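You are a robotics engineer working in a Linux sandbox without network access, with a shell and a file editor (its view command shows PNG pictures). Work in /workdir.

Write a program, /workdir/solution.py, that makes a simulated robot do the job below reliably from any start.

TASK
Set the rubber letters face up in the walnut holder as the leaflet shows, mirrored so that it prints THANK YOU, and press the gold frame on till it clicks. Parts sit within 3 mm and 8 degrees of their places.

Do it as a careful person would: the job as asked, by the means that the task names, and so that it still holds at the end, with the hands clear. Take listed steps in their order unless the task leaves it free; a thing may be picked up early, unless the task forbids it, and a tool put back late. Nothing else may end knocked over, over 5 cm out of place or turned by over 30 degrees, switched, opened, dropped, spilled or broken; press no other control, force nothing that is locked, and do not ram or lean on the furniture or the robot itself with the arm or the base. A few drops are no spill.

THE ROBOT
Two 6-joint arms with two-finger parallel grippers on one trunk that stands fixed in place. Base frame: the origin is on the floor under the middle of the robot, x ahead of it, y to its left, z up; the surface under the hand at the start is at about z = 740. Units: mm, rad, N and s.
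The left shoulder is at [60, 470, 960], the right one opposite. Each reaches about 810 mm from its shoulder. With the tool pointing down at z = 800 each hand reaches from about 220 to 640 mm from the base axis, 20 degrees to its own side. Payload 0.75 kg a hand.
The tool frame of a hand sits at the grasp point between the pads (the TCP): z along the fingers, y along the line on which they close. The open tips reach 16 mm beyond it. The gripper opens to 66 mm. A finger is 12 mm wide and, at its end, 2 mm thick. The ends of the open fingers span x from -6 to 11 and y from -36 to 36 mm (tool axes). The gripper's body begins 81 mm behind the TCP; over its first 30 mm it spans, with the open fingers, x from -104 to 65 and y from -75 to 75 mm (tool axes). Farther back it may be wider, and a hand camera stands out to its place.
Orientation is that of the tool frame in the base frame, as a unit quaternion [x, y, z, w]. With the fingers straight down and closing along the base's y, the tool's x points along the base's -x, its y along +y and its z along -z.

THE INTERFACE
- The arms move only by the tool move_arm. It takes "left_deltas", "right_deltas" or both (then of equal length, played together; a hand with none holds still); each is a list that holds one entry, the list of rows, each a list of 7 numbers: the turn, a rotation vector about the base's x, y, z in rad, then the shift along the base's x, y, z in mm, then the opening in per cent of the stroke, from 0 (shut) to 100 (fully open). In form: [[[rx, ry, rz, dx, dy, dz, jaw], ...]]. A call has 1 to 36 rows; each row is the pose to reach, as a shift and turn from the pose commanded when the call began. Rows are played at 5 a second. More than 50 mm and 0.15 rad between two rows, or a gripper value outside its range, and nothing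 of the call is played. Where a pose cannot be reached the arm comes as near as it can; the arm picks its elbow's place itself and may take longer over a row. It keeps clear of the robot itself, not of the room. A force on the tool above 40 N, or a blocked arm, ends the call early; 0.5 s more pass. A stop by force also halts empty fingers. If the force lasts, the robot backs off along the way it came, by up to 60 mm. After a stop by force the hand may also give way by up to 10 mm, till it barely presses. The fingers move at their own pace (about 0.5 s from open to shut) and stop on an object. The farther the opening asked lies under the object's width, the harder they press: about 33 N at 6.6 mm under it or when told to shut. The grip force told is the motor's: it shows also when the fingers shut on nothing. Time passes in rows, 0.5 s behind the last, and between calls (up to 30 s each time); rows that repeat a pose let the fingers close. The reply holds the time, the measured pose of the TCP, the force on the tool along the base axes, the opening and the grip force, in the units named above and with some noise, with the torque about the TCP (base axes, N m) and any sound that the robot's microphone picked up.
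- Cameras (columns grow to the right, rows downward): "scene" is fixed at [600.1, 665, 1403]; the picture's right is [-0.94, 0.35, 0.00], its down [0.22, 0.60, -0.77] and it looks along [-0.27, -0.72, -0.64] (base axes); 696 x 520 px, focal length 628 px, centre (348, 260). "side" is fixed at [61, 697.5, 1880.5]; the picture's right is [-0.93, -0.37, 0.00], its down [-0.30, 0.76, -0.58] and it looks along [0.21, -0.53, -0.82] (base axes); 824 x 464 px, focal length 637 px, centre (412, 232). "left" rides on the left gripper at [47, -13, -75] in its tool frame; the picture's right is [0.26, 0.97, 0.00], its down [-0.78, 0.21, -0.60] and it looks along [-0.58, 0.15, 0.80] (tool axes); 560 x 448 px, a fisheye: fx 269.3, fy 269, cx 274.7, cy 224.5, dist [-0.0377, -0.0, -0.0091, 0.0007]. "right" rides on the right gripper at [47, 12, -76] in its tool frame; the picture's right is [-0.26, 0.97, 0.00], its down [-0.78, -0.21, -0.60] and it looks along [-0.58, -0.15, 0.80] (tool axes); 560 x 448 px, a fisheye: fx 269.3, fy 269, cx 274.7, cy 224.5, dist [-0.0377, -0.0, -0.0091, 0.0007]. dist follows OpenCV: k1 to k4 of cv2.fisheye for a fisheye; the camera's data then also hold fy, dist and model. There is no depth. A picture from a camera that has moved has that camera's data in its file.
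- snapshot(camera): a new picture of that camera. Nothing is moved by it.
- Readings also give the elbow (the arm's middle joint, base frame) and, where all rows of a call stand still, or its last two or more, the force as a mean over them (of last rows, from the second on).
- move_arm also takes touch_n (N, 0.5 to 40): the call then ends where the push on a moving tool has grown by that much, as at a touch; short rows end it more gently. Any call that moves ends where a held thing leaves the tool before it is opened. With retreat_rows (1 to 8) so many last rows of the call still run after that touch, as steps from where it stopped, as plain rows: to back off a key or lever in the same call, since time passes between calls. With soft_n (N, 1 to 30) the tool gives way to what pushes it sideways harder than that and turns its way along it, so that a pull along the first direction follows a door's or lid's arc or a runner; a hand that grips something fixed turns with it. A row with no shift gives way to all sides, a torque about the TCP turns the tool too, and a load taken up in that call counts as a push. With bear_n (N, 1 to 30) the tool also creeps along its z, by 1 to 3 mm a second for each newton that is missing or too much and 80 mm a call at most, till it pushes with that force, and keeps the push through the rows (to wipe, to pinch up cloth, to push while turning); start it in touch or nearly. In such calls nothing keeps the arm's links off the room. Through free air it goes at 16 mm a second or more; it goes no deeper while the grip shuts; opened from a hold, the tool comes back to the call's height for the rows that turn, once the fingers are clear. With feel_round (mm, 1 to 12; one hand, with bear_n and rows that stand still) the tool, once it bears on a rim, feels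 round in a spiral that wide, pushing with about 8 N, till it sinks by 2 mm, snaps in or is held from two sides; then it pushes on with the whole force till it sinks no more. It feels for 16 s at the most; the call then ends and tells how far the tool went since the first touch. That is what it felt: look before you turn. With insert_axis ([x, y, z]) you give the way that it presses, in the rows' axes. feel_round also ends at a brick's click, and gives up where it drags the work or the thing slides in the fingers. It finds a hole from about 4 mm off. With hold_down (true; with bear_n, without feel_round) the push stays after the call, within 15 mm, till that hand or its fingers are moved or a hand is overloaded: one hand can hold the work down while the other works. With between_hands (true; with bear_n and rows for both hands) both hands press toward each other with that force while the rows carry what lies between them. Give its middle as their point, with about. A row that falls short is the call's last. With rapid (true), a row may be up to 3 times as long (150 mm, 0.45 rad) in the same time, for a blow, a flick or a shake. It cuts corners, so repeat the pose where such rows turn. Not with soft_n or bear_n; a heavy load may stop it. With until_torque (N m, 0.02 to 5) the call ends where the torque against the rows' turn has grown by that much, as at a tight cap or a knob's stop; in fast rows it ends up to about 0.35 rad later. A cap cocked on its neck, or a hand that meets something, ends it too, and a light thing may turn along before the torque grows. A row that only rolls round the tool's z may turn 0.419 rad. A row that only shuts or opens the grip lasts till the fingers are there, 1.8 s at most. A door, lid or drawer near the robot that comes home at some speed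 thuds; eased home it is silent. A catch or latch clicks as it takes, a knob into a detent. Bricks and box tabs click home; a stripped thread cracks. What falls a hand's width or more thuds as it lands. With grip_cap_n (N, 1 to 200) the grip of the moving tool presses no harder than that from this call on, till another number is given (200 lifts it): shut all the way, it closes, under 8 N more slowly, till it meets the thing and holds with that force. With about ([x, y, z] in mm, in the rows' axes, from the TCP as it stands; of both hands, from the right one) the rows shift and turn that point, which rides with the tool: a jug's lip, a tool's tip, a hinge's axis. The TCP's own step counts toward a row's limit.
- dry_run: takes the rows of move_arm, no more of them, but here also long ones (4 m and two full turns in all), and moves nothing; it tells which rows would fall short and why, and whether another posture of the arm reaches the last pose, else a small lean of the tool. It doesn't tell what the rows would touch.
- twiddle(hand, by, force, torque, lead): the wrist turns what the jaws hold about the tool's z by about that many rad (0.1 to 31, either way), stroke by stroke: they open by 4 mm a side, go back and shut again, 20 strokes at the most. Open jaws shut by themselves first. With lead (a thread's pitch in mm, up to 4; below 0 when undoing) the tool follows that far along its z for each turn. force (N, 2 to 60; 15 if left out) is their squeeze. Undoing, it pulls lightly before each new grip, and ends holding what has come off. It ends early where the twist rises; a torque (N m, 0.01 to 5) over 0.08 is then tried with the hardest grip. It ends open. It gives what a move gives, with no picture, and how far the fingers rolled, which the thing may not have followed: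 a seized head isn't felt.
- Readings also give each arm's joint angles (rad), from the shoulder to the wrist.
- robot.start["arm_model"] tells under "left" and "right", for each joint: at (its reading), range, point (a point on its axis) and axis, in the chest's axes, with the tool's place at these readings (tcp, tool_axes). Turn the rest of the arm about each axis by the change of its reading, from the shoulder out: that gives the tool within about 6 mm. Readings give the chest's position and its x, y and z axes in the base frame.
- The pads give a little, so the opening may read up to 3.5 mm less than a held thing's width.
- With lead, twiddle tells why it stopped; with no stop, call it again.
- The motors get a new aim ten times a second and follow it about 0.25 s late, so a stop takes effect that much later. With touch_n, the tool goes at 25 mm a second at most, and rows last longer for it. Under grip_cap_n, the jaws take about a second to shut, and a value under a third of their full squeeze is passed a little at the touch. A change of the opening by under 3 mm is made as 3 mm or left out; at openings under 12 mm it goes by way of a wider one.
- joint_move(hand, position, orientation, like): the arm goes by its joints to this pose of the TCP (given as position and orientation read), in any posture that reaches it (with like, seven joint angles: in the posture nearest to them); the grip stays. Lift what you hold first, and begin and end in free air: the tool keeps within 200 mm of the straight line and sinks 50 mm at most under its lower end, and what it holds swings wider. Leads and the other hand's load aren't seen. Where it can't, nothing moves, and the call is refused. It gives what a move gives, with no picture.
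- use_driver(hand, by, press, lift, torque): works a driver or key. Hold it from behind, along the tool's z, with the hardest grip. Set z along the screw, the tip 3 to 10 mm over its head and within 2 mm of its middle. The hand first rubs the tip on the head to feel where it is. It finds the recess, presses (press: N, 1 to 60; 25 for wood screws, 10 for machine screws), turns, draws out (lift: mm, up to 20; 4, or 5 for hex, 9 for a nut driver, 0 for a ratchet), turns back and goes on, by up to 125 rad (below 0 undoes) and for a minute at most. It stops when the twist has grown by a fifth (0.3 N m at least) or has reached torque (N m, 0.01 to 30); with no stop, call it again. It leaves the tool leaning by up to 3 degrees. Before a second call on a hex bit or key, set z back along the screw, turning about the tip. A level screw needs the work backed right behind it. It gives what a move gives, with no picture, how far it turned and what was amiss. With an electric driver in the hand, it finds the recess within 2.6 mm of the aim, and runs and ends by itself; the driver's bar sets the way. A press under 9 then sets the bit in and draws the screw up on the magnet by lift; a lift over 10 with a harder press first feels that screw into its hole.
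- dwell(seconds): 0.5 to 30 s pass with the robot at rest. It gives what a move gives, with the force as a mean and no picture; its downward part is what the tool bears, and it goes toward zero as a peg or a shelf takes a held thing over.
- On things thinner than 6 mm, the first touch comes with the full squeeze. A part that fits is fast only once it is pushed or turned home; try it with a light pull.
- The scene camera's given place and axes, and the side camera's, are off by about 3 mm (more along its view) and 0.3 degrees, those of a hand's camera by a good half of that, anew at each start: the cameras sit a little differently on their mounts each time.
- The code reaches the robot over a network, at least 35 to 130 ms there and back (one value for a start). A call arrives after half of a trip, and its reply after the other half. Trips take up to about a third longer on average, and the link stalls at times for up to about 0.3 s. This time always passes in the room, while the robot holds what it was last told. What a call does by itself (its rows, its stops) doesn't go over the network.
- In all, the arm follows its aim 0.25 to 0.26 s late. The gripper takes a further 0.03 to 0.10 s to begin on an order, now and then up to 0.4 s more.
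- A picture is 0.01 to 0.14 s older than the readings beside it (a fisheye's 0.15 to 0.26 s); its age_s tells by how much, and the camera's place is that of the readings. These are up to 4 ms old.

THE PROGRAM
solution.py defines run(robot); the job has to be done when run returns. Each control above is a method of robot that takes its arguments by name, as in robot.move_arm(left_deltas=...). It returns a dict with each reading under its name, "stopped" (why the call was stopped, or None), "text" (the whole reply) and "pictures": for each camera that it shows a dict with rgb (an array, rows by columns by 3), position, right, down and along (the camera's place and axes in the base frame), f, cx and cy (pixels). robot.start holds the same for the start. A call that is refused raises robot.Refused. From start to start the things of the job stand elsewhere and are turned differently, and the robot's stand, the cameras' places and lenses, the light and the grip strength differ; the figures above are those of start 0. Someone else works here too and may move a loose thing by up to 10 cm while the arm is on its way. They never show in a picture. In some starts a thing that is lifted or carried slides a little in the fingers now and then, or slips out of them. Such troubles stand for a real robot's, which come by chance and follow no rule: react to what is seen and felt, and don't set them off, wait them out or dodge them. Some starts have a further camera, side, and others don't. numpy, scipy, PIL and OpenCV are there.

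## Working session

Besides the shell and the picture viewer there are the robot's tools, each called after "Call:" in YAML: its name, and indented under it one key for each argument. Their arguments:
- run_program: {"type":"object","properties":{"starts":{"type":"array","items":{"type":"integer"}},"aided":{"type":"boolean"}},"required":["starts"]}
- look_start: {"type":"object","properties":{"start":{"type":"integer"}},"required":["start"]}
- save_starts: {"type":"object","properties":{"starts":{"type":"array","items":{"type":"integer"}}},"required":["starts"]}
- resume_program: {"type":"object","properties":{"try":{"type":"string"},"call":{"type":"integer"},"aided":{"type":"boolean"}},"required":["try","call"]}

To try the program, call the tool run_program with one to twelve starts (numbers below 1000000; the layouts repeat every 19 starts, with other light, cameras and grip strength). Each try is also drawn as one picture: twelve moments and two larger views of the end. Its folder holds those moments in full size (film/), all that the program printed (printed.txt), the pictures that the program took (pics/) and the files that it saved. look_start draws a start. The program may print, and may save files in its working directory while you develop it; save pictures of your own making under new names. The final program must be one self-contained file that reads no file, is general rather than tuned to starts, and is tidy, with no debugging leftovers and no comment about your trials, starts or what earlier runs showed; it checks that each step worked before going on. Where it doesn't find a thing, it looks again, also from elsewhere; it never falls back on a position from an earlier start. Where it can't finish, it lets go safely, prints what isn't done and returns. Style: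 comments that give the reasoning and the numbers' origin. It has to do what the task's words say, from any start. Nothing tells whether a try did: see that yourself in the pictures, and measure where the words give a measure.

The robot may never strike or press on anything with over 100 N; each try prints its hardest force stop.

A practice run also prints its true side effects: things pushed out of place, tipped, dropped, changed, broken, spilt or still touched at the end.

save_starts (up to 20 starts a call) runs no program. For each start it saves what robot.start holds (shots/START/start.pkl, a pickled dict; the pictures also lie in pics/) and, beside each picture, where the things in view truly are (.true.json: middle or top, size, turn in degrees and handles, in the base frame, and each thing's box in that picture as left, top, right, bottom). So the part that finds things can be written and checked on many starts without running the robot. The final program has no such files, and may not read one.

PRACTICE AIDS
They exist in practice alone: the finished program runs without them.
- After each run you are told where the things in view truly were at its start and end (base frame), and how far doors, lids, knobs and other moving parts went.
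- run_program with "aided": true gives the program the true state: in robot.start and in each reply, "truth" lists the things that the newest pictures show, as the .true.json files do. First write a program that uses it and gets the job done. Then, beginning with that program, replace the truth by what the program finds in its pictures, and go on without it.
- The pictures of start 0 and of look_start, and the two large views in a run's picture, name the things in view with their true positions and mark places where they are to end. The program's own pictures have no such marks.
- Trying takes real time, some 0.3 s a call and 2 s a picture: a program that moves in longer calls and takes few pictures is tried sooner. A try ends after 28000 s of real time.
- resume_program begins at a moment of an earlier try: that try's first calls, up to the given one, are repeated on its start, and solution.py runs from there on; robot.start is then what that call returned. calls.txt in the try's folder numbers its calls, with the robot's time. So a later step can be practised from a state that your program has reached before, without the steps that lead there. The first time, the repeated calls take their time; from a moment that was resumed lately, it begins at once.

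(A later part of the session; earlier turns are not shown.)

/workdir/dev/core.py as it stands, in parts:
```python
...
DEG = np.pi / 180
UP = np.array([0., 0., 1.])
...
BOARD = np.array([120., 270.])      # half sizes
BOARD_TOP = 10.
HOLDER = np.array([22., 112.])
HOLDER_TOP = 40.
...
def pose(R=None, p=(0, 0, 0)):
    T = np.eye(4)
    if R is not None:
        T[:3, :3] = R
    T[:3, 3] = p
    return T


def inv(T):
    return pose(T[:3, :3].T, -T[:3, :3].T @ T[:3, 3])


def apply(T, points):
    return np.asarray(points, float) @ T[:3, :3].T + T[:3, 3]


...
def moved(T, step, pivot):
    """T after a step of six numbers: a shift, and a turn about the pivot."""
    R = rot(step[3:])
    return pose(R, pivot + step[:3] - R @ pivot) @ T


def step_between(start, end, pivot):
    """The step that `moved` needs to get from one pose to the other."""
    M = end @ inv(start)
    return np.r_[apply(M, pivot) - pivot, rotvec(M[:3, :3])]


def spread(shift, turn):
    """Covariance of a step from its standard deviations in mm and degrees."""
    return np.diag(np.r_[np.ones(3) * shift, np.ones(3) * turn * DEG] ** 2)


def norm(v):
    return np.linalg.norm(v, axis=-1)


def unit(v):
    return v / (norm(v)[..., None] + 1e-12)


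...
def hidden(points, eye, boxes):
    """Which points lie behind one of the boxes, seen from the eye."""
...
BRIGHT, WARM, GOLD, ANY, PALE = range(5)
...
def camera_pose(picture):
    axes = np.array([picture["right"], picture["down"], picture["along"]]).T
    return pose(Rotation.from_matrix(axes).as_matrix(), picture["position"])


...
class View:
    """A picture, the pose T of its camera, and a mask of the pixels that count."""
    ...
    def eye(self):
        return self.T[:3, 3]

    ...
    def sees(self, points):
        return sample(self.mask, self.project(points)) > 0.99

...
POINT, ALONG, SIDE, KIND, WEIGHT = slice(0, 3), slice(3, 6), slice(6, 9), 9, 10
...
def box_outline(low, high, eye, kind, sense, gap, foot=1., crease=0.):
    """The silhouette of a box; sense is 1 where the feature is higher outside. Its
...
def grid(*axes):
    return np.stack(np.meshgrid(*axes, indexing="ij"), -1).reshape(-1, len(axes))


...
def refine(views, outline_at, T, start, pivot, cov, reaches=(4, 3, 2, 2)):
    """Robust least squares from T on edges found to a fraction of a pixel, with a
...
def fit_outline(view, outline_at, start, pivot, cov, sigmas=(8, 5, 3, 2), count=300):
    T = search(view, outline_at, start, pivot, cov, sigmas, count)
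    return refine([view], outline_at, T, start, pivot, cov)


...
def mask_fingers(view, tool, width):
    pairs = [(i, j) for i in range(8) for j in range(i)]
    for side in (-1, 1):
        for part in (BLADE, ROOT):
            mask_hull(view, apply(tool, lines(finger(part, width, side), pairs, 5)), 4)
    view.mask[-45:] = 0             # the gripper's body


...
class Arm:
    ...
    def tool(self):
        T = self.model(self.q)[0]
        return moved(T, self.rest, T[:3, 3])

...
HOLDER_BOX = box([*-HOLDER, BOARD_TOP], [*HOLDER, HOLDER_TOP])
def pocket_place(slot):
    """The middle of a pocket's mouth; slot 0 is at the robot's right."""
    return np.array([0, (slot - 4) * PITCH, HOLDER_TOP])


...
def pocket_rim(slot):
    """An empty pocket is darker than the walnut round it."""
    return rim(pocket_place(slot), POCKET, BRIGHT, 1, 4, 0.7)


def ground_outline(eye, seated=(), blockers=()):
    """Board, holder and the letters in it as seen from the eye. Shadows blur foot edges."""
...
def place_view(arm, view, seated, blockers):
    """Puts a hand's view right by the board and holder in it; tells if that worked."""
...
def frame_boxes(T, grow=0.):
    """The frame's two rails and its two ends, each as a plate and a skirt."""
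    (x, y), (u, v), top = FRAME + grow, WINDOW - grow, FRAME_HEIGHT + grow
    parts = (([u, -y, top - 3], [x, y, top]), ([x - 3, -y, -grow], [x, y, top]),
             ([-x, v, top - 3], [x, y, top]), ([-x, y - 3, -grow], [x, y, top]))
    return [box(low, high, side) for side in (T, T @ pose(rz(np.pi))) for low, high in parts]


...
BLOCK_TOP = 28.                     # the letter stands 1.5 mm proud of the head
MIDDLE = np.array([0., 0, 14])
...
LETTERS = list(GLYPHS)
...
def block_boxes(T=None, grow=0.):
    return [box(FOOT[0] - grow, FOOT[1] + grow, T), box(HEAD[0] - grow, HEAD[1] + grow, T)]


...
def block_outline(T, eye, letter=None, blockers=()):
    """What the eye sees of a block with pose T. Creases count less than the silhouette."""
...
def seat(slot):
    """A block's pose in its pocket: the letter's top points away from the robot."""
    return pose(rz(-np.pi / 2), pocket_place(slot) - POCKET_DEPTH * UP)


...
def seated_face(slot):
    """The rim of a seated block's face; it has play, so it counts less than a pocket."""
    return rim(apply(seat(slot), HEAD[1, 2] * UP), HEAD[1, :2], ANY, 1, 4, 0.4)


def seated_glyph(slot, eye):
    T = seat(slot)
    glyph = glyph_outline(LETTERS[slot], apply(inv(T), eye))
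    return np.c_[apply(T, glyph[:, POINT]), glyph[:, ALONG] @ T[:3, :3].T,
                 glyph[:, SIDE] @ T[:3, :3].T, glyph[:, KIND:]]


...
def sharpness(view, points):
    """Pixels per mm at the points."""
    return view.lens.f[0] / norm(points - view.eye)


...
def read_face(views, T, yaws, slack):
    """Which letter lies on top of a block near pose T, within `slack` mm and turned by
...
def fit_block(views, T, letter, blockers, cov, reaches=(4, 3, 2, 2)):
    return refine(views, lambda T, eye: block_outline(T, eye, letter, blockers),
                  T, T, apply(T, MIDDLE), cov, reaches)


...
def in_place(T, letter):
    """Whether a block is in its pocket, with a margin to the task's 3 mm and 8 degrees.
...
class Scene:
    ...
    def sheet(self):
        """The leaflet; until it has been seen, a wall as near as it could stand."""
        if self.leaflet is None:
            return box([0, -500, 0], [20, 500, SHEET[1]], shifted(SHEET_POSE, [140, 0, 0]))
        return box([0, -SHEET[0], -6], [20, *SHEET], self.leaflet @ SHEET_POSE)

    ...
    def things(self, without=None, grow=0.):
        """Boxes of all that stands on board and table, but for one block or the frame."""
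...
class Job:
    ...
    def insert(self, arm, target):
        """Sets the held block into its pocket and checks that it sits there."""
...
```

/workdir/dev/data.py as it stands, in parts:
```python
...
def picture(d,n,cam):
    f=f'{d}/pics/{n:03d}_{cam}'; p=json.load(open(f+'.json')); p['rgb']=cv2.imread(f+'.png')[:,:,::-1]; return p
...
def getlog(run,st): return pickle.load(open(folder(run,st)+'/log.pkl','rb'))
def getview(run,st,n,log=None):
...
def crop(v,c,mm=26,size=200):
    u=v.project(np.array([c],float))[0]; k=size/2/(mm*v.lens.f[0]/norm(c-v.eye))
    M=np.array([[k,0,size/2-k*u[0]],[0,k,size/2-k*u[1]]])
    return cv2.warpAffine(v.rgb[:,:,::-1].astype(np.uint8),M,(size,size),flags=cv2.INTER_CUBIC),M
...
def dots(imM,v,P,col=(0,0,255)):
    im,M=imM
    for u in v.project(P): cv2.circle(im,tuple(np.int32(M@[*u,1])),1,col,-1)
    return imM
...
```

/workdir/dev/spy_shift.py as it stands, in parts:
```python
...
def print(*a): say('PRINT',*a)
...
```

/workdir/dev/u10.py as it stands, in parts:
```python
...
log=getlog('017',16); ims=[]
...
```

View /tmp/t.png

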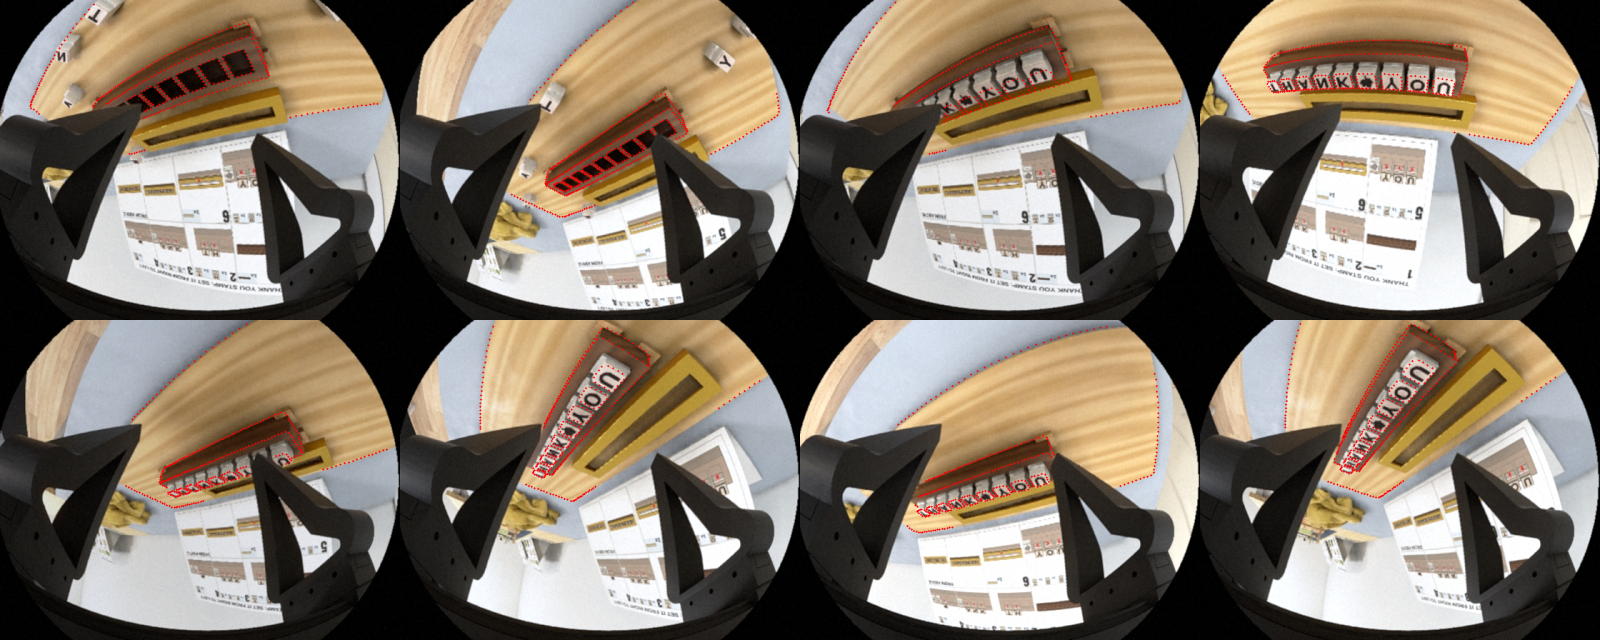

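```bash
cd /workdir/dev && cat > /tmp/a.py <<'EOF'
import sys; sys.path.insert(0,'/workdir/dev')
from data import *
import core
d='/workdir/runs/029_start217'
B=pose(p=[470,-115,740]); ims=[]
mount=pose(np.array([[0.26,0.97,0],[-0.78,0.21,-0.6],[-0.58,0.15,0.8]]).T,[47,-13,-75])
mount[:3,:3]=Rotation.from_matrix(mount[:3,:3]).as_matrix()
fr=pose(p=[85,0,10])
for n,seated in ((339,range(9)),(350,range(9)),(420,range(9))):
  for glyph in (0,1):
    p=picture(d,n,'left'); T=inv(B)@camera_pose(p); v=View(p,T); tool=T@inv(mount); mask_fingers(v,tool,66)
    S=moved(tool,np.r_[-5,-4,1,np.array([3,-3.5,-3.6])*DEG],tool[:3,3]); v.T=S@mount
    bl=frame_boxes(fr,1.5)+[b for s in seated for b in block_boxes(seat(s),-0.1)]
    def oa(T,eye):
        e=apply(inv(T),eye); o=ground_outline(e,set(seated),bl)
        if glyph:
            g=np.concatenate([seated_glyph(s,e) for s in seated]); g[:,WEIGHT]=0.3; o=np.r_[o,g]
        return o
    fits=[fit_outline(v,oa,np.eye(4),tool[:3,3],spread(3,0.7),count=600) for _ in range(10)]
    f=max(fits,key=lambda f:f.share*f.seen)
    v.T=inv(f.T)@v.T
    print(n,glyph,'share %.2f seen %.0f'%(f.share,f.seen),np.array(sorted(x.share for x in fits)),step_between(tool,v.T@inv(mount),tool[:3,3])*[1,1,1,57,57,57])
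    im=crop(v,[0,60,45],70,520); o=oa(np.eye(4),v.eye); dots(im,v,o[v.sees(o[:,POINT]),POINT]); ims.append(im[0][60:-60])
sheet(ims[::2]+ims[1::2],3)
EOF
python3 /tmp/a.py
```

```text
339 0 share 0.47 seen 162 [0.45 0.45 0.45 0.45 0.45 0.45 0.45 0.45 0.45 0.47] [-6.13 -3.54  2.92  3.06 -3.45 -3.72]
339 1 share 0.44 seen 202 [0.44 0.44 0.44 0.44 0.44 0.44 0.44 0.44 0.44 0.44] [-6.13 -4.02  2.57  3.03 -3.52 -3.76]
350 0 share 0.45 seen 210 [0.45 0.45 0.45 0.45 0.45 0.45 0.45 0.45 0.45 0.45] [-3.61 -6.01  5.17  2.79 -3.76 -3.28]
350 1 share 0.48 seen 290 [0.48 0.48 0.48 0.48 0.48 0.48 0.48 0.48 0.48 0.48] [-3.61 -5.9   4.66  2.81 -3.87 -3.28]
420 0 share 0.47 seen 176 [0.47 0.47 0.47 0.47 0.47 0.47 0.47 0.47 0.47 0.47] [-5.83 -1.96 -1.64  3.31 -3.18 -3.38]
420 1 share 0.44 seen 251 [0.44 0.44 0.44 0.44 0.44 0.44 0.44 0.44 0.44 0.44] [-5.67 -1.68 -1.75  3.75 -3.04 -3.26]
```

View /tmp/t.png

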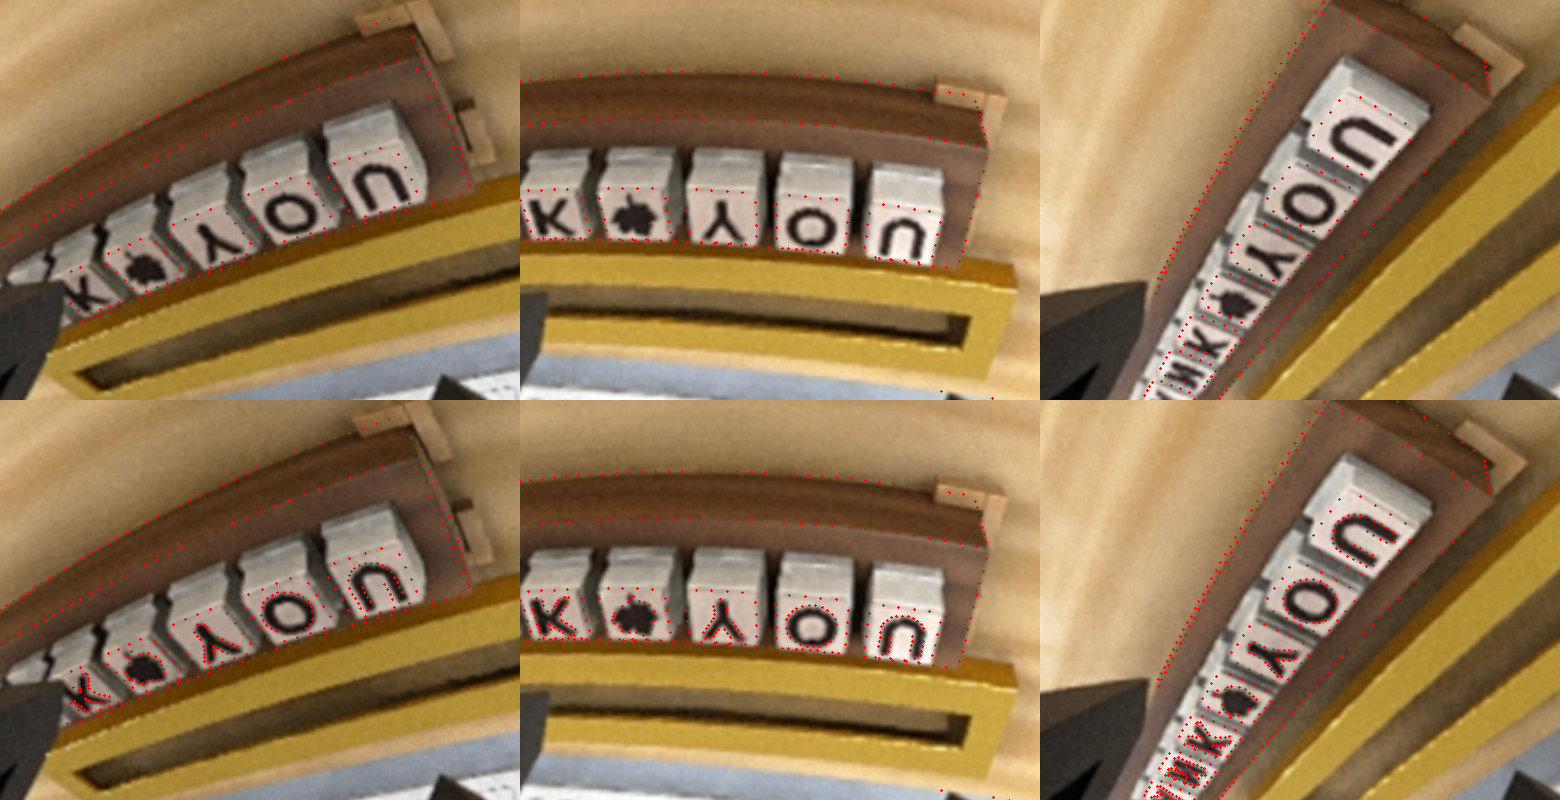

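```bash
cd /workdir/dev && cat > /tmp/a.py <<'EOF'
import sys; sys.path.insert(0,'/workdir/dev')
from data import *
import core
d='/workdir/runs/029_start217'
B=pose(p=[470,-115,740]); ims=[]
M={'left':pose(np.array([[0.26,0.97,0],[-0.78,0.21,-0.6],[-0.58,0.15,0.8]]).T,[47,-13,-75]),'right':pose(np.array([[-0.26,0.97,0],[-0.78,-0.21,-0.6],[-0.58,-0.15,0.8]]).T,[47,12,-76])}
for m in M.values(): m[:3,:3]=Rotation.from_matrix(m[:3,:3]).as_matrix()
fr=pose(p=[85,0,10]); seated=set(range(9))
for n,h in ((336,'right'),(339,'left'),(350,'left'),(367,'right'),(420,'left')):
    mount=M[h]
    p=picture(d,n,h); T=inv(B)@camera_pose(p); v=View(p,T); tool=T@inv(mount); mask_fingers(v,tool,66)
    if h=='left': v.T=moved(tool,np.r_[-5,-4,1,np.array([3,-3.5,-3.6])*DEG],tool[:3,3])@mount
    bl=frame_boxes(fr,1.5)+[b for s in seated for b in block_boxes(seat(s),-0.1)]
    oa=lambda T,eye: ground_outline(apply(inv(T),eye),seated,bl)
    fits=[fit_outline(v,oa,np.eye(4),tool[:3,3],spread(3,0.7) if h=='left' else spread(8,2.5),count=1000) for _ in range(10)]
    f=max(fits,key=lambda f:f.share*f.seen); v.T=inv(f.T)@v.T
    print(n,h,'share %.2f'%f.share)
    for slot in range(9):
        T,letter=seat(slot),LETTERS[slot]; top=apply(T,BLOCK_TOP*UP)
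        if not (v.sees(top+grid([-8,8],[-8,8],[0])).all() and unit(v.eye-top)[2]>0.5): continue
        others=[HOLDER_BOX]+[b for s in seated-{slot} for b in block_boxes(seat(s))]
        match,read,face=read_face([v],T,np.arange(4)*np.pi/2,2.5)
        fit=fit_block([v],T,letter,others,spread([1,1,3],3))
        print('  ',letter,'el %.2f sharp %.2f'%(unit(v.eye-top)[2],sharpness(v,top)),read,'%.2f'%match,'share %.2f'%fit.share,step_between(T,fit.T,apply(T,MIDDLE))*[1,1,1,57,57,57],in_place(fit.T,letter))
EOF
python3 /tmp/a.py; sed -n 1,110p src/p7_find.py
```

```text
336 right share 0.53
   T el 0.95 sharp 1.59 T 0.96 share 0.74 [-0.09 -0.24 -0.14  0.06  0.54  0.14] True
   H el 0.96 sharp 1.61 H 0.97 share 0.80 [-0.47  0.15  1.09  0.45  0.14  0.02] True
   A el 0.96 sharp 1.60 A 0.95 share 0.75 [-0.19  0.51  1.24 -0.44  1.03 -0.59] True
   N el 0.94 sharp 1.57 N 0.95 share 0.70 [-0.25  0.67  0.46 -0.58 -0.11 -0.16] True
339 left share 0.46
   leaf el 0.65 sharp 1.54 T 0.39 share 0.38 [ 0.68  0.6  -0.67  0.38  1.48  0.02] True
   Y el 0.69 sharp 1.65 H 0.38 share 0.35 [ 0.01 -0.13  0.36  0.24  0.66  0.61] True
   O el 0.73 sharp 1.75 K 0.37 share 0.36 [-0.12 -0.14  0.67 -0.92 -0.66 -0.78] True
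   U el 0.76 sharp 1.82 H 0.42 share 0.32 [-0.19  0.04  0.61  1.45 -0.35  2.25] True
350 left share 0.45
   T el 0.55 sharp 1.13 T 0.95 share 0.67 [-0.41 -0.4   0.72  1.42 -0.05  0.03] True
   H el 0.59 sharp 1.21 H 0.94 share 0.62 [-0.29 -0.35  0.89  0.85 -0.22 -0.58] True
   A el 0.63 sharp 1.29 A 0.93 share 0.72 [ 0.21 -0.05  0.37  1.02  0.01 -0.2 ] True
   N el 0.67 sharp 1.37 N 0.92 share 0.67 [-0.01 -0.25  0.15  0.38  0.3  -0.69] True
   K el 0.71 sharp 1.45 K 0.94 share 0.72 [-0.06 -0.53  0.33  0.2   0.1  -0.37] True
   leaf el 0.74 sharp 1.51 leaf 0.95 share 0.78 [-0.   -0.23  0.02  0.72  0.56  0.03] True
   Y el 0.76 sharp 1.56 Y 0.91 share 0.67 [ 0.21 -0.04  0.01 -1.14 -0.2  -0.78] True
   O el 0.77 sharp 1.58 O 0.93 share 0.69 [-0.13 -0.01  0.61  0.02  1.46 -0.42] True
   U el 0.77 sharp 1.57 U 0.94 share 0.73 [ 0.16  0.12  0.12  0.01  1.46 -0.53] True
367 right share 0.50
   T el 0.97 sharp 1.63 T 0.97 share 0.80 [-0.21 -0.1   0.26  0.08  0.41  0.26] True
   H el 0.97 sharp 1.65 H 0.97 share 0.85 [-0.51 -0.02  1.24 -0.04  0.19 -0.25] True
   A el 0.96 sharp 1.63 A 0.97 share 0.76 [-0.03  0.51  1.05 -0.67  0.61 -0.53] True
   N el 0.93 sharp 1.58 N 0.96 share 0.73 [-0.24  0.84  0.43 -0.62  0.25 -0.45] True
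420 left share 0.47
   N el 0.53 sharp 1.23 N 0.86 share 0.59 [-0.28 -0.16  0.99  2.05  0.69  0.4 ] True
   K el 0.58 sharp 1.35 K 0.90 share 0.62 [-0.55 -0.3   1.25  2.04  0.32  0.88] True
   leaf el 0.64 sharp 1.48 leaf 0.95 share 0.72 [-0.53 -0.3   1.15  1.72 -0.19  0.72] True
   Y el 0.71 sharp 1.63 Y 0.94 share 0.72 [-0.38 -0.25  0.68  1.42  0.19 -0.17] True
   O el 0.77 sharp 1.79 O 0.94 share 0.76 [-0.24 -0.35  0.51  1.58  0.63  0.03] True
   U el 0.85 sharp 1.96 U 0.94 share 0.71 [-0.28 -0.22 -0.12  1.33  0.78 -0.83] True
# ---------------------------------------------------------------- finding blocks

REGION = np.array([[-208, -376], [205, 320]])   # the free table round the board


def sharpness(view, points):
    """Pixels per mm at the points."""
    return view.lens.f[0] / norm(points - view.eye)


def pale_spots(views, grounds, blockers):
    """Places 11 mm above the ground that have a block's colour from all sides, while
    their surroundings have not, with that contrast; the clearest first."""
    xs, ys = np.arange(-232, 230, 3.), np.arange(-400, 345, 3.)
    points = grid(xs, ys, [0.])
    points[:, 2] = ground_at(points, grounds) + 11
    total, weight = np.zeros((2, len(points)))
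    for view in views:
        seen = view.sees(points) & ~hidden(points, view.eye, blockers)
        trust = seen * np.minimum(sharpness(view, points), 1.5) ** 2
        total += trust * np.log(0.15 + 0.85 * sample(blur(view.pale, 1.5), view.project(points)))
        weight += trust
    pale = np.float32(np.exp((total - 0.5) / (weight + 0.25))).reshape(len(xs), len(ys))
    pale = blur(pale, 1.5)
    # Against the palest pair of opposite neighbours 22 mm off, a long edge shows none.
    pairs = [(np.roll(pale, way, (0, 1)) + np.roll(pale, np.negative(way), (0, 1))) / 2
             for way in ((7, 0), (7, 3), (5, 5), (3, 7), (0, 7), (-3, 7), (-5, 5), (-7, 3))]
    contrast = (pale - np.max(pairs, 0)).ravel()
    contrast[(points[:, :2] < REGION[0]).any(1) | (points[:, :2] > REGION[1]).any(1)] = 0
    spots = []
    while contrast.max() > 0.12 and len(spots) < 16:
        spots.append((points[contrast.argmax()], contrast.max()))
        contrast[norm(points[:, :2] - spots[-1][0][:2]) < 19] = 0
    return spots


def best_views(views, point, blockers):
    """The three sharpest of the views that show the whole of a block at this point."""
    round_it = point + grid([-9, 9], [-9, 9], [-4, 12])
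    views = [view for view in views if view.sees(round_it).all()
             and not hidden(round_it[1::2], view.eye, blockers).any()]
    return sorted(views, key=lambda view: -sharpness(view, point))[:3]


@functools.lru_cache(None)
def glyph_picture(letter):
    """The middle 17 mm of a face at 2 pixels per mm, x down and y across."""
    fine = np.full((136, 136), 255, np.uint8)
    cv2.fillPoly(fine, [np.int32(np.round((np.array(polygon)[:, ::-1] + 8.5) * 128 - 8))
                        for polygon in GLYPHS[letter]], 0, shift=4)
    return blur(np.float32(cv2.resize(fine, (34, 34), interpolation=cv2.INTER_AREA)), 1.3)


def read_face(views, T, yaws, slack):
    """Which letter lies on top of a block near pose T, within `slack` mm and turned by
    one of the yaws: the correlation with the pictures, the letter and its pose."""
    steps = np.arange(-8.25 - slack, 8.3 + slack, 0.5)
    face = grid(steps, steps, [BLOCK_TOP - 0.5]).reshape(len(steps), len(steps), 3)
    top = apply(T, BLOCK_TOP * UP)
    trust = np.array([(sharpness(view, top) * unit(view.eye - top) @ T[:3, 2]) ** 2
                      for view in views])
    best = (0., None, T)
    for yaw in yaws:
        turned = T @ pose(rz(yaw))
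        patches = [sample(view.rgb, view.project(apply(turned, face))).mean(-1) for view in views]
        for letter in LETTERS:
            match = sum(w * cv2.matchTemplate(patch, glyph_picture(letter), cv2.TM_CCOEFF_NORMED)
                        for w, patch in zip(trust / trust.sum(), patches))
            if match.max() > best[0]:
                shift = np.array(np.unravel_index(match.argmax(), match.shape)) / 2 - slack
                best = (match.max(), letter, turned @ pose(p=[*shift, 0]))
    return best


def fit_block(views, T, letter, blockers, cov, reaches=(4, 3, 2, 2)):
    return refine(views, lambda T, eye: block_outline(T, eye, letter, blockers),
                  T, T, apply(T, MIDDLE), cov, reaches)


def right_way_up(views, T, letter):
    """An H differs from its half turn only by its bar, 0.4 mm above its stems' middle."""
    if letter != "H":
        return T
    ys, height = np.arange(-8, 8.1, 0.25), 0
    for view in views:
        for sign, xs in ((1, [-1, 0, 1]), (-1, [-4.5, -4, -3.5, 3.5, 4, 4.5])):
            strip = apply(T, grid(xs, ys, [BLOCK_TOP - 0.7])).reshape(len(xs), -1, 3)
            grey = sample(view.rgb, view.project(strip)).mean((0, 2))
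            dark = ramp(grey - grey.min(), 0.7 * np.ptp(grey) + 1e-6, 0.3 * np.ptp(grey))
            height += sign * (dark @ ys) / dark.sum()
    return T if height > 0 else T @ HALF_TURN


def levels(point, grounds):
    """The heights on which a block near this point may rest, a pocket's floor included."""
    heights = set(ground_at(point + grid([-8, 8], [-8, 8], [0]), grounds))
    return heights | {HOLDER_TOP - POCKET_DEPTH} if HOLDER_TOP in heights else heights


class Block:
    """A loose block: its pose, and its letter or None while that has not been read."""

    def __init__(self, T, letter):
        self.T, self.letter = T, letter
        self.upright = T[2, 2] > 0.98
        self.inspected = False      # from close by

    @property
    def middle(self):
        return apply(self.T, MIDDLE)
```

```bash
cd /workdir/dev; cat src/p9_plan.py
```

```text
# ---------------------------------------------------------------- planning

DOWN = np.diag([-1., 1, -1])        # the tool pointing straight down
TIPS = np.array([[-1, 0, 15.7], [10, 0, 15.7]])
HOVER = 28.                         # the hand looks from this far above a grip
MOST_TILT = 56 * DEG                # beyond it, the gripper's body meets the table


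class Grip:
    """A way to hold a thing: the tool's pose in the thing's frame, and the width held.
    The fingers close along `across`, tilted about it from the thing's own downward,
    and their tips pass the point by `depth`."""

    def __init__(self, across, side, tilt, point, width, depth=3.7, room=14):
        down = np.array([1, 0, 0]) if across[2] else -UP
        z, y = rot(np.multiply(across, tilt)) @ down, np.multiply(across, side)
        R = np.c_[np.cross(y, z), y, z]
        self.tool = pose(R, point - R @ [PAD[0], 0, TIPS[0, 2] - depth])
        self.tilt, self.width = abs(tilt), width
        self.opening = min(width + room, STROKE)


def top_grip(across, side, tilt, point, width):
    """A grip whose lowest fingertip, not its pads' middle, is as high as the point."""
    grip = Grip(across, side, tilt, np.array(point, float), width)
    grip.tool[2, 3] += point[2] - apply(grip.tool, TIPS)[:, 2].min()
    return grip


# Only the head, across the holder, can be held while a block goes into its pocket. The
# tips stay 3.5 mm above the foot's shoulders, or the board, as the arm may land 3 mm low.
LEANS = [(side, tilt * DEG) for side in (1, -1) for tilt in range(-48, 49, 8)]
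HEAD_GRIPS = [top_grip([0, 1, 0], *lean, [0, 0, FOOT[1, 2] + 3.5], 18.) for lean in LEANS]
BLOCK_GRIPS = HEAD_GRIPS + [
    Grip(across, side, tilt * DEG, height * UP, width)
    for across, height, width in (([1, 0, 0], 14, 18.), ([0, 1, 0], 9, 24.))
    for side in (1, -1) for tilt in range(-180, 180, 9)]
# For a block that lies against something: by its ends too, shallower, and less open.
TIGHT_GRIPS = [
    Grip(across, side, tilt * DEG, height * UP, width, depth, 9)
    for across, height, width in (([1, 0, 0], 6, 18.), ([1, 0, 0], 14, 18.), ([1, 0, 0], 22, 18.),
                                  ([0, 1, 0], 7, 24.), ([0, 1, 0], 26, 18.), ([0, 0, 1], 14, 28.))
    for side in (1, -1) for tilt in range(-180, 180, 15) for depth in (2, -3)]

# The frame is held across its skirt, and pressed by a fingertip on each of its rails.
FRAME_GRIPS = [top_grip([1, 0, 0], *lean, [0, y, 3.5], 2 * FRAME[0])
               for lean in LEANS for y in range(-60, 61, 15)]
# With both fingertips in its window it can be dragged, where no finger gets round it.
DRAG_GRIPS = [top_grip([0, 1, 0], *lean, [0, y, 6], STROKE) for lean in LEANS for y in (-25, 0, 25)]
PRESS_OPENING = FRAME[0] + WINDOW[0] - 3
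PRESS_POSES = [FRAME_SEAT @ top_grip([1, 0, 0], *lean, FRAME_HEIGHT * UP, 0).tool
               for lean in LEANS]


def back_way(tool):
    """The way up that is square to the fingers' closing line."""
    return unit(UP - tool[2, 1] * tool[:3, 1])


def effort(arm, tool, opening, solids, squeeze=0.):
    """How awkward a tool pose is for the arm; infinite if it cannot come down onto it."""
    tilt = np.arccos(np.clip(-tool[2, 2], -1, 1))
    above = shifted(tool, back_way(tool) * HOVER)
    if tilt > MOST_TILT or not (arm.reaches(tool, 0.05) and arm.reaches(above, 0.03)):
        return np.inf
    gap = clearance(tool, opening, solids) + squeeze
    if gap < 0 or clearance(above, opening, solids) + squeeze < 0:
        return np.inf
    q = arm.joints(tool)
    return ((tilt / 0.7) ** 2 + ramp(gap, 3, 0) + ramp(q[2], 0.9, 0.5) + ramp(q[4], 0.7, 0.3)
            + ramp(abs(q[5]), 2.5, 3) + ramp(abs(q[3]), 1, 1.5))


class Hop:
    """One pick and place: the arm, its grip, and the pose that the thing is to get."""

    def __init__(self, cost, arm, grip, target, final):
        self.cost, self.arm, self.grip, self.target, self.final = cost, arm, grip, target, final


def cheapest(hops):
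    hop = min(hops, key=lambda hop: hop.cost, default=None)
    return hop if hop and hop.cost < np.inf else None


class Planner:
    """Finds the next hop for a block. Chance has a say in the costs, the more the
    oftener it was not got hold of, so that a hop that failed is not simply repeated."""

    def __init__(self, scene, arms, block, grips=(), squeeze=0.):
        self.scene, self.arms, self.block, self.squeeze = scene, arms, block, squeeze
        self.solids = scene.solids(block)
        self.chance = 0.2 + scene.misses(block)
        self.holds = sorted(self.ways_to_hold(block.T, grips), key=lambda hold: hold[0])

    def effort(self, arm, T, grip):
        return effort(arm, T @ grip.tool, grip.opening, self.solids, self.squeeze)

    def ways_to_hold(self, T, grips):
        ways = [(self.effort(arm, T, grip) + self.chance * RNG.random(), arm, grip)
                for arm in self.arms for grip in grips]
        return [way for way in ways if way[0] < np.inf]

    def seatings(self):
        """The ways in which the block can be held in its pocket; they count double."""
        T = seat(LETTERS.index(self.block.letter))
        return [Hop(2 * cost, arm, grip, target, True)
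                for target in ([T, T @ HALF_TURN] if self.block.letter in EITHER_WAY else [T])
                for cost, arm, grip in self.ways_to_hold(target, HEAD_GRIPS)]

    def direct(self, T):
        return cheapest(Hop(hop.cost + self.effort(hop.arm, T, hop.grip), hop.arm, hop.grip,
                            hop.target, True) for hop in self.seatings)

    def free_spots(self, count=6):
        """Free places on the board, best where both arms reach: midway between them."""
        middle = self.arms[0].base[1, 3]
        spots = grid([-92., -72, -56], np.arange(-240., 241, 20), [BOARD_TOP])
        room = distances(spots + 10 * UP, [HOLDER_BOX] + self.scene.things(self.block))
        cost = (np.abs(spots[:, 1] - middle) / 60 + (spots[:, 0] + 92) / 60
                + 2 * ramp(room, 45, 25) + 0.2 * RNG.random(len(spots)))
        chosen = []
        for i in np.argsort(cost):
            if room[i] > 25 and all(norm(spots[i] - spot) > 35 for _, spot in chosen):
                chosen.append((cost[i], spots[i]))
        return chosen[:count] + chosen[count::3]

    def via(self, tilts, onward):
        """The best hop to a free spot, to rest there with one of these tilts; `onward`
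        tells what it costs to go on from such a pose. Let go with a lean of up to 18
        degrees, half of what would tip it over, a block rocks into its rest."""
        best = None
        for spot_cost, spot in self.free_spots():
            for R in (rz(yaw * DEG) @ tilt for tilt in tilts for yaw in range(0, 360, 30)):
                # The tool's tilt is quick to reckon, so it serves to sort the options.
                options = [(cost + (angle(-UP, leaning @ grip.tool[:3, 2]) / 0.7) ** 2,
                            cost, arm, grip, leaning)
                           for held, arm, grip in self.holds if abs(R[2] @ grip.tool[:3, 1]) < 0.1
                           for lean in (0, -9, 9, -18, 18)
                           for cost in [held + (lean / 14) ** 2]
                           for leaning in [R @ rot(grip.tool[:3, 1] * lean * DEG)]]
                rest = None
                for least, cost, arm, grip, leaning in sorted(options, key=lambda o: o[0])[:40]:
                    if best and spot_cost + least + (rest or 0) > best.cost:
                        break
                    T = pose(leaning, set_down(leaning, spot[None], [BOARD_BOX])[0])
                    cost += self.effort(arm, T, grip)
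                    if cost < np.inf:
                        if rest is None:
                            rest = onward(pose(R, set_down(R, spot[None], [BOARD_BOX])[0]))
                        best = cheapest([Hop(spot_cost + cost + rest, arm, grip, T, False),
                                         *([best] if best else [])])
                        if rest == np.inf:
                            break
        return best

    def next_hop(self):
        """Into the pocket if that can be done; else onto a spot from which it can; else
        upright to where both arms reach; else onto its side, ready to be stood up; else
        out into the open as it is."""
        def to_pocket(T):
            hop = self.direct(T)
            return hop.cost if hop else np.inf

        def to_upright(T):
            grips = [grip for grip in BLOCK_GRIPS if 35 * DEG < grip.tilt < 50 * DEG]
            return min((way[0] for way in self.ways_to_hold(T, grips)), default=np.inf)

        hop = None
        if self.block.letter:
            hop = self.direct(self.block.T)
            if hop is None or hop.cost > 4:
                other = self.via(RESTING[:1], to_pocket)
                if other and (hop is None or other.cost + 2 < hop.cost):
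                    hop = other
        sides = [turn(way * np.pi / 2) for turn in (rx, ry) for way in (1, -1)]
        return (hop or self.via(RESTING[:1], lambda T: 0) or self.via(sides, to_upright)
                or self.via([RESTING[1], *sides], lambda T: 0))


def viewpoints(arm, point, distance, solids):
    """Tool poses whose camera has the point at this distance, just above the fingers
    in its picture, each with the direction in which it sees the point."""
    ray = arm.mount[:3, :3] @ [0, -np.sin(22 * DEG), np.cos(22 * DEG)]
    found = []
    for R in (rz(yaw * DEG) @ ry(tilt * DEG) @ DOWN
              for yaw in range(0, 360, 15) for tilt in (0, -14, -28)):
        tool = pose(R, point - R @ (ray * distance + arm.mount[:3, 3]))
        if arm.reaches(tool, 0.15) and clearance(tool, STROKE, solids) > 12:
            found.append((tool, R @ ray))
    return found
```

```bash
cd /workdir/dev && cat > placeb.py <<'EOF'
"""Placing of views with seated letters: variants of the ground outline, from disturbed starts."""
import sys,os; os.environ['OMP_NUM_THREADS']=os.environ['OPENBLAS_NUM_THREADS']='1'
from data import *
import core,multiprocessing,time
cv2.setNumThreads(1)
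def to_world(o,T): return np.c_[apply(T,o[:,POINT]),o[:,ALONG]@T[:3,:3].T,o[:,SIDE]@T[:3,:3].T,o[:,KIND:]]
def variant(k):
    def letter(slot,eye):
        T=seat(slot)
        if k==0: return seated_face(slot)
        if k in (1,2):
            g=seated_glyph(slot,eye)[::2]; g[:,WEIGHT]=(0.25,0.5)[k-1]; return np.r_[seated_face(slot),g]
        o=to_world(block_outline(T,eye,LETTERS[slot]),T)[::2]; o[:,WEIGHT]*=(0.35,0.7)[k-3]; return o
    def f(eye,seated=(),blockers=()):
        outline=np.concatenate([
            box_outline([*-HOLDER,BOARD_TOP],[*HOLDER,HOLDER_TOP],eye,BRIGHT,1,4,0.3,0.5),
            box_outline([*-BOARD,0],[*BOARD,BOARD_TOP],eye,WARM,-1,8,0.3),
            *(letter(s,eye) if s in seated else pocket_rim(s) for s in range(9))])
        return outline[~hidden(outline[:,POINT],eye,[(HOLDER_BOX[0],HOLDER_BOX[1]-0.1),*blockers])]
    return f
class FakeArm:
    def __init__(s,tool,mount,cov): s.tool,s.mount,s.cov=tool,mount,cov
    def doubt(s): return s.cov
    def learn(s,*a): pass
K=[int(a) for a in os.environ.get('K','0 1 2 3 4').split()]
def one(job):
    run,st,n=job; v=getview(run,st,n,LOGS[run,st]); T0=v.T.copy(); mount=inv(v.tool)@T0
    held=[] if v.G is None else (frame_boxes(v.tool@v.G,1.) if v.width>40 else block_boxes(v.tool@v.G,1.5))
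    bl=v.scene.things(grow=1.5)+held; out=[]
    P=np.array([pocket_place(s)+[0,0,8] for s in range(9)]); P=P[np.argsort(norm(P-v.eye))[:4]]
    for k in K:
        go=variant(k); core.ground_outline=go; rng=np.random.default_rng(n); r=[]; t=time.process_time()
        ref=refine([v],lambda T,eye:go(apply(inv(T),eye),v.scene.seated,bl),np.eye(4),np.eye(4),v.tool[:3,3],spread(1,0.25))
        Tk=inv(ref.T)@T0
        for rep in range(3):
            S=moved(v.tool,rng.normal(size=6)*np.r_[2,2,2,.4*DEG,.4*DEG,.4*DEG],v.tool[:3,3]); v.T=S@mount
            ok=core.place_view(FakeArm(S,mount,spread(1,0.25)),v,v.scene.seated,bl)
            r.append(norm(apply(v.T@inv(Tk),P)-P).max() if ok else -1)
        v.T=Tk; free=[s for s in range(9) if s not in v.scene.seated]; off=np.nan
        if free and v.G is not None:
            o=np.concatenate([pocket_rim(s) for s in free]); o=o[~hidden(o[:,POINT],v.eye,bl)]
            f=refine([v],lambda T,eye:o,np.eye(4),np.eye(4),P[0],np.diag([1,1,1e-3,1e-5,1e-5,1e-5])**2,(3,2,2)) if len(o) else None
            if f and f.seen>12: off=norm(f.T[:2,3])
        out.append([ref.share,*r,off,norm(apply(Tk@inv(T0),P)-P).max(),time.process_time()-t]); v.T=T0
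    return job,len(v.scene.seated),v.G is not None,v.width>40 and v.G is not None,np.array(out)
LOGS={}
if __name__=='__main__':
    jobs=[]
    for d in sorted(glob.glob('/workdir/runs/*/log.pkl')):
        run,st=d.split('/')[-2].split('_start')
        if run not in ('023','024','026','030'): continue
        L=[e for e in getlog(run,st) if e[0]=='look']; LOGS[run,st]=L
        jobs+=[(run,st,e[1]) for e in L if len(e[10])>=4 and e[6]]
    jobs=jobs[::int(sys.argv[1])]; print(len(jobs))
    with multiprocessing.Pool(2) as p: R=p.map(one,jobs,4)
    pickle.dump(R,open('/tmp/placeb.pkl','wb'))
    for name,sel in (('empty hand',lambda r:not r[2]),('block',lambda r:r[2] and not r[3]),('frame',lambda r:r[3])):
        A=np.array([r[4] for r in R if sel(r)]); print(name,len(A))
        for i,k in enumerate(K):
            a=A[:,i]; e=a[:,1:4]
            print(' V%d share min/5/50'%k,np.percentile(a[:,0],[0,5,50]),'unplaced %d  >1mm %d  >2.5mm %d of %d'%((e<0).sum(),(e>1).sum(),(e>2.5).sum(),e.size),'pocket off %.2f'%np.nanmean(np.r_[a[:,4],np.nan]) if name=='block' else '','shift %.2f'%a[:,5].mean(),'t %.2f'%(a[:,6].mean()/3))
EOF
timeout 570 python3 placeb.py 4
```

```text
202
empty hand 164
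 V0 share min/5/50 [0.45 0.49 0.61] unplaced 2  >1mm 96  >2.5mm 36 of 492  shift 0.14 t 0.23
 V1 share min/5/50 [0.45 0.47 0.59] unplaced 2  >1mm 103  >2.5mm 31 of 492  shift 0.25 t 0.28
 V2 share min/5/50 [0.44 0.46 0.57] unplaced 2  >1mm 107  >2.5mm 30 of 492  shift 0.39 t 0.29
 V3 share min/5/50 [0.43 0.48 0.6 ] unplaced 2  >1mm 89  >2.5mm 28 of 492  shift 0.30 t 0.30
 V4 share min/5/50 [0.44 0.47 0.58] unplaced 2  >1mm 97  >2.5mm 31 of 492  shift 0.43 t 0.34
block 23
 V0 share min/5/50 [0.4  0.51 0.6 ] unplaced 0  >1mm 10  >2.5mm 1 of 69 pocket off 0.23 shift 0.10 t 0.23
 V1 share min/5/50 [0.35 0.52 0.58] unplaced 0  >1mm 9  >2.5mm 2 of 69 pocket off 0.26 shift 0.22 t 0.29
 V2 share min/5/50 [0.31 0.47 0.58] unplaced 0  >1mm 12  >2.5mm 2 of 69 pocket off 0.31 shift 0.42 t 0.30
 V3 share min/5/50 [0.42 0.51 0.6 ] unplaced 0  >1mm 8  >2.5mm 2 of 69 pocket off 0.22 shift 0.33 t 0.32
 V4 share min/5/50 [0.42 0.46 0.58] unplaced 0  >1mm 8  >2.5mm 1 of 69 pocket off 0.36 shift 0.53 t 0.34
frame 15
 V0 share min/5/50 [0.61 0.62 0.67] unplaced 0  >1mm 19  >2.5mm 5 of 45  shift 0.15 t 0.08
 V1 share min/5/50 [0.53 0.54 0.57] unplaced 0  >1mm 11  >2.5mm 0 of 45  shift 0.27 t 0.34
 V2 share min/5/50 [0.48 0.49 0.52] unplaced 0  >1mm 19  >2.5mm 1 of 45  shift 0.46 t 0.38
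 V3 share min/5/50 [0.55 0.55 0.57] unplaced 0  >1mm 6  >2.5mm 2 of 45  shift 0.42 t 0.35
 V4 share min/5/50 [0.48 0.49 0.52] unplaced 0  >1mm 16  >2.5mm 5 of 45  shift 0.63 t 0.48
```

```bash
cd /workdir/dev && cat > /tmp/a.py <<'EOF'
import sys; sys.path.insert(0,'/workdir/dev')
from placeb import *
d='/workdir/runs/029_start217'
B=pose(p=[470,-115,740])
mount=pose(np.array([[0.26,0.97,0],[-0.78,0.21,-0.6],[-0.58,0.15,0.8]]).T,[47,-13,-75]); mount[:3,:3]=Rotation.from_matrix(mount[:3,:3]).as_matrix()
fr=pose(p=[85,0,10]); seated=set(range(9))
bl=frame_boxes(fr,1.5)+[b for s in seated for b in block_boxes(seat(s),-0.1)]
for n,right in ((339,[-6.13,-3.54,2.92,3.06,-3.45,-3.72]),(350,[-3.61,-6.01,5.17,2.79,-3.76,-3.28]),(420,[-5.83,-1.96,-1.64,3.31,-3.18,-3.38])):
    p=picture(d,n,'left'); T=inv(B)@camera_pose(p); v=View(p,T); tool=T@inv(mount); mask_fingers(v,tool,66)
    S=moved(tool,np.array(right)*[1,1,1,DEG,DEG,DEG],tool[:3,3]); v.T=S@mount
    print(n,'read',[read_face([v],seat(s),[0],2.5)[:2] for s in (6,8)])
    for k in (0,3):
        go=variant(k); oa=lambda T,eye: go(apply(inv(T),eye),seated,bl)
        fits=[refine([v],oa,np.eye(4),np.eye(4),S[:3,3],spread(1,.25))]+[fit_outline(v,oa,np.eye(4),S[:3,3],spread(1,.25)+a*spread(1.2,0.25)) for a in list(range(6))*2]
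        print(' V',k,' '.join('%.0f/%.2f/%.1f'%(f.share*f.seen,f.share,norm(apply(f.T,[0,70,54])-[0,70,54])) for f in fits))
EOF
python3 /tmp/a.py
```

```text
339 read [(np.float64(0.9411932826042175), 'Y'), (np.float64(0.9536662101745605), 'U')]
 V 0 76/0.47/0.1 76/0.47/0.1 74/0.45/0.3 75/0.46/0.1 74/0.45/2.1 76/0.47/0.1 74/0.46/2.1 76/0.47/0.1 76/0.47/0.1 76/0.47/0.1 74/0.46/0.2 74/0.45/2.1 74/0.46/2.2
 V 3 80/0.45/0.6 80/0.45/0.7 81/0.45/0.8 81/0.45/0.8 81/0.45/0.8 62/0.36/7.5 81/0.45/0.8 81/0.45/0.7 81/0.45/0.8 81/0.45/0.8 81/0.45/0.8 81/0.45/0.8 81/0.45/0.8
350 read [(np.float64(0.9059618711471558), 'Y'), (np.float64(0.94004887342453), 'U')]
 V 0 96/0.46/0.1 95/0.45/0.1 96/0.46/0.1 96/0.45/0.1 95/0.45/0.1 95/0.45/0.1 96/0.45/0.1 96/0.45/0.1 96/0.45/0.1 95/0.45/0.1 95/0.45/0.1 96/0.45/0.1 95/0.45/0.1
 V 3 117/0.49/0.2 117/0.49/0.3 117/0.49/0.3 117/0.49/0.3 117/0.49/0.3 117/0.49/0.3 117/0.49/0.3 117/0.49/0.2 117/0.49/0.3 117/0.49/0.3 117/0.49/0.3 117/0.49/0.3 117/0.49/0.3
420 read [(np.float64(0.9371793270111084), 'Y'), (np.float64(0.9484986066818237), 'U')]
 V 0 83/0.47/0.0 83/0.47/0.0 82/0.47/0.0 83/0.47/0.0 83/0.47/0.0 83/0.47/0.0 83/0.47/0.1 83/0.47/0.0 83/0.47/0.0 83/0.47/0.0 83/0.47/0.0 83/0.47/0.0 83/0.47/0.0
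 V 3 91/0.44/0.7 91/0.44/0.7 91/0.44/0.7 91/0.44/0.7 91/0.44/0.8 91/0.44/0.8 91/0.44/0.8 91/0.44/0.7 91/0.44/0.7 91/0.44/0.8 91/0.44/0.8 91/0.44/0.8 91/0.44/0.8
```

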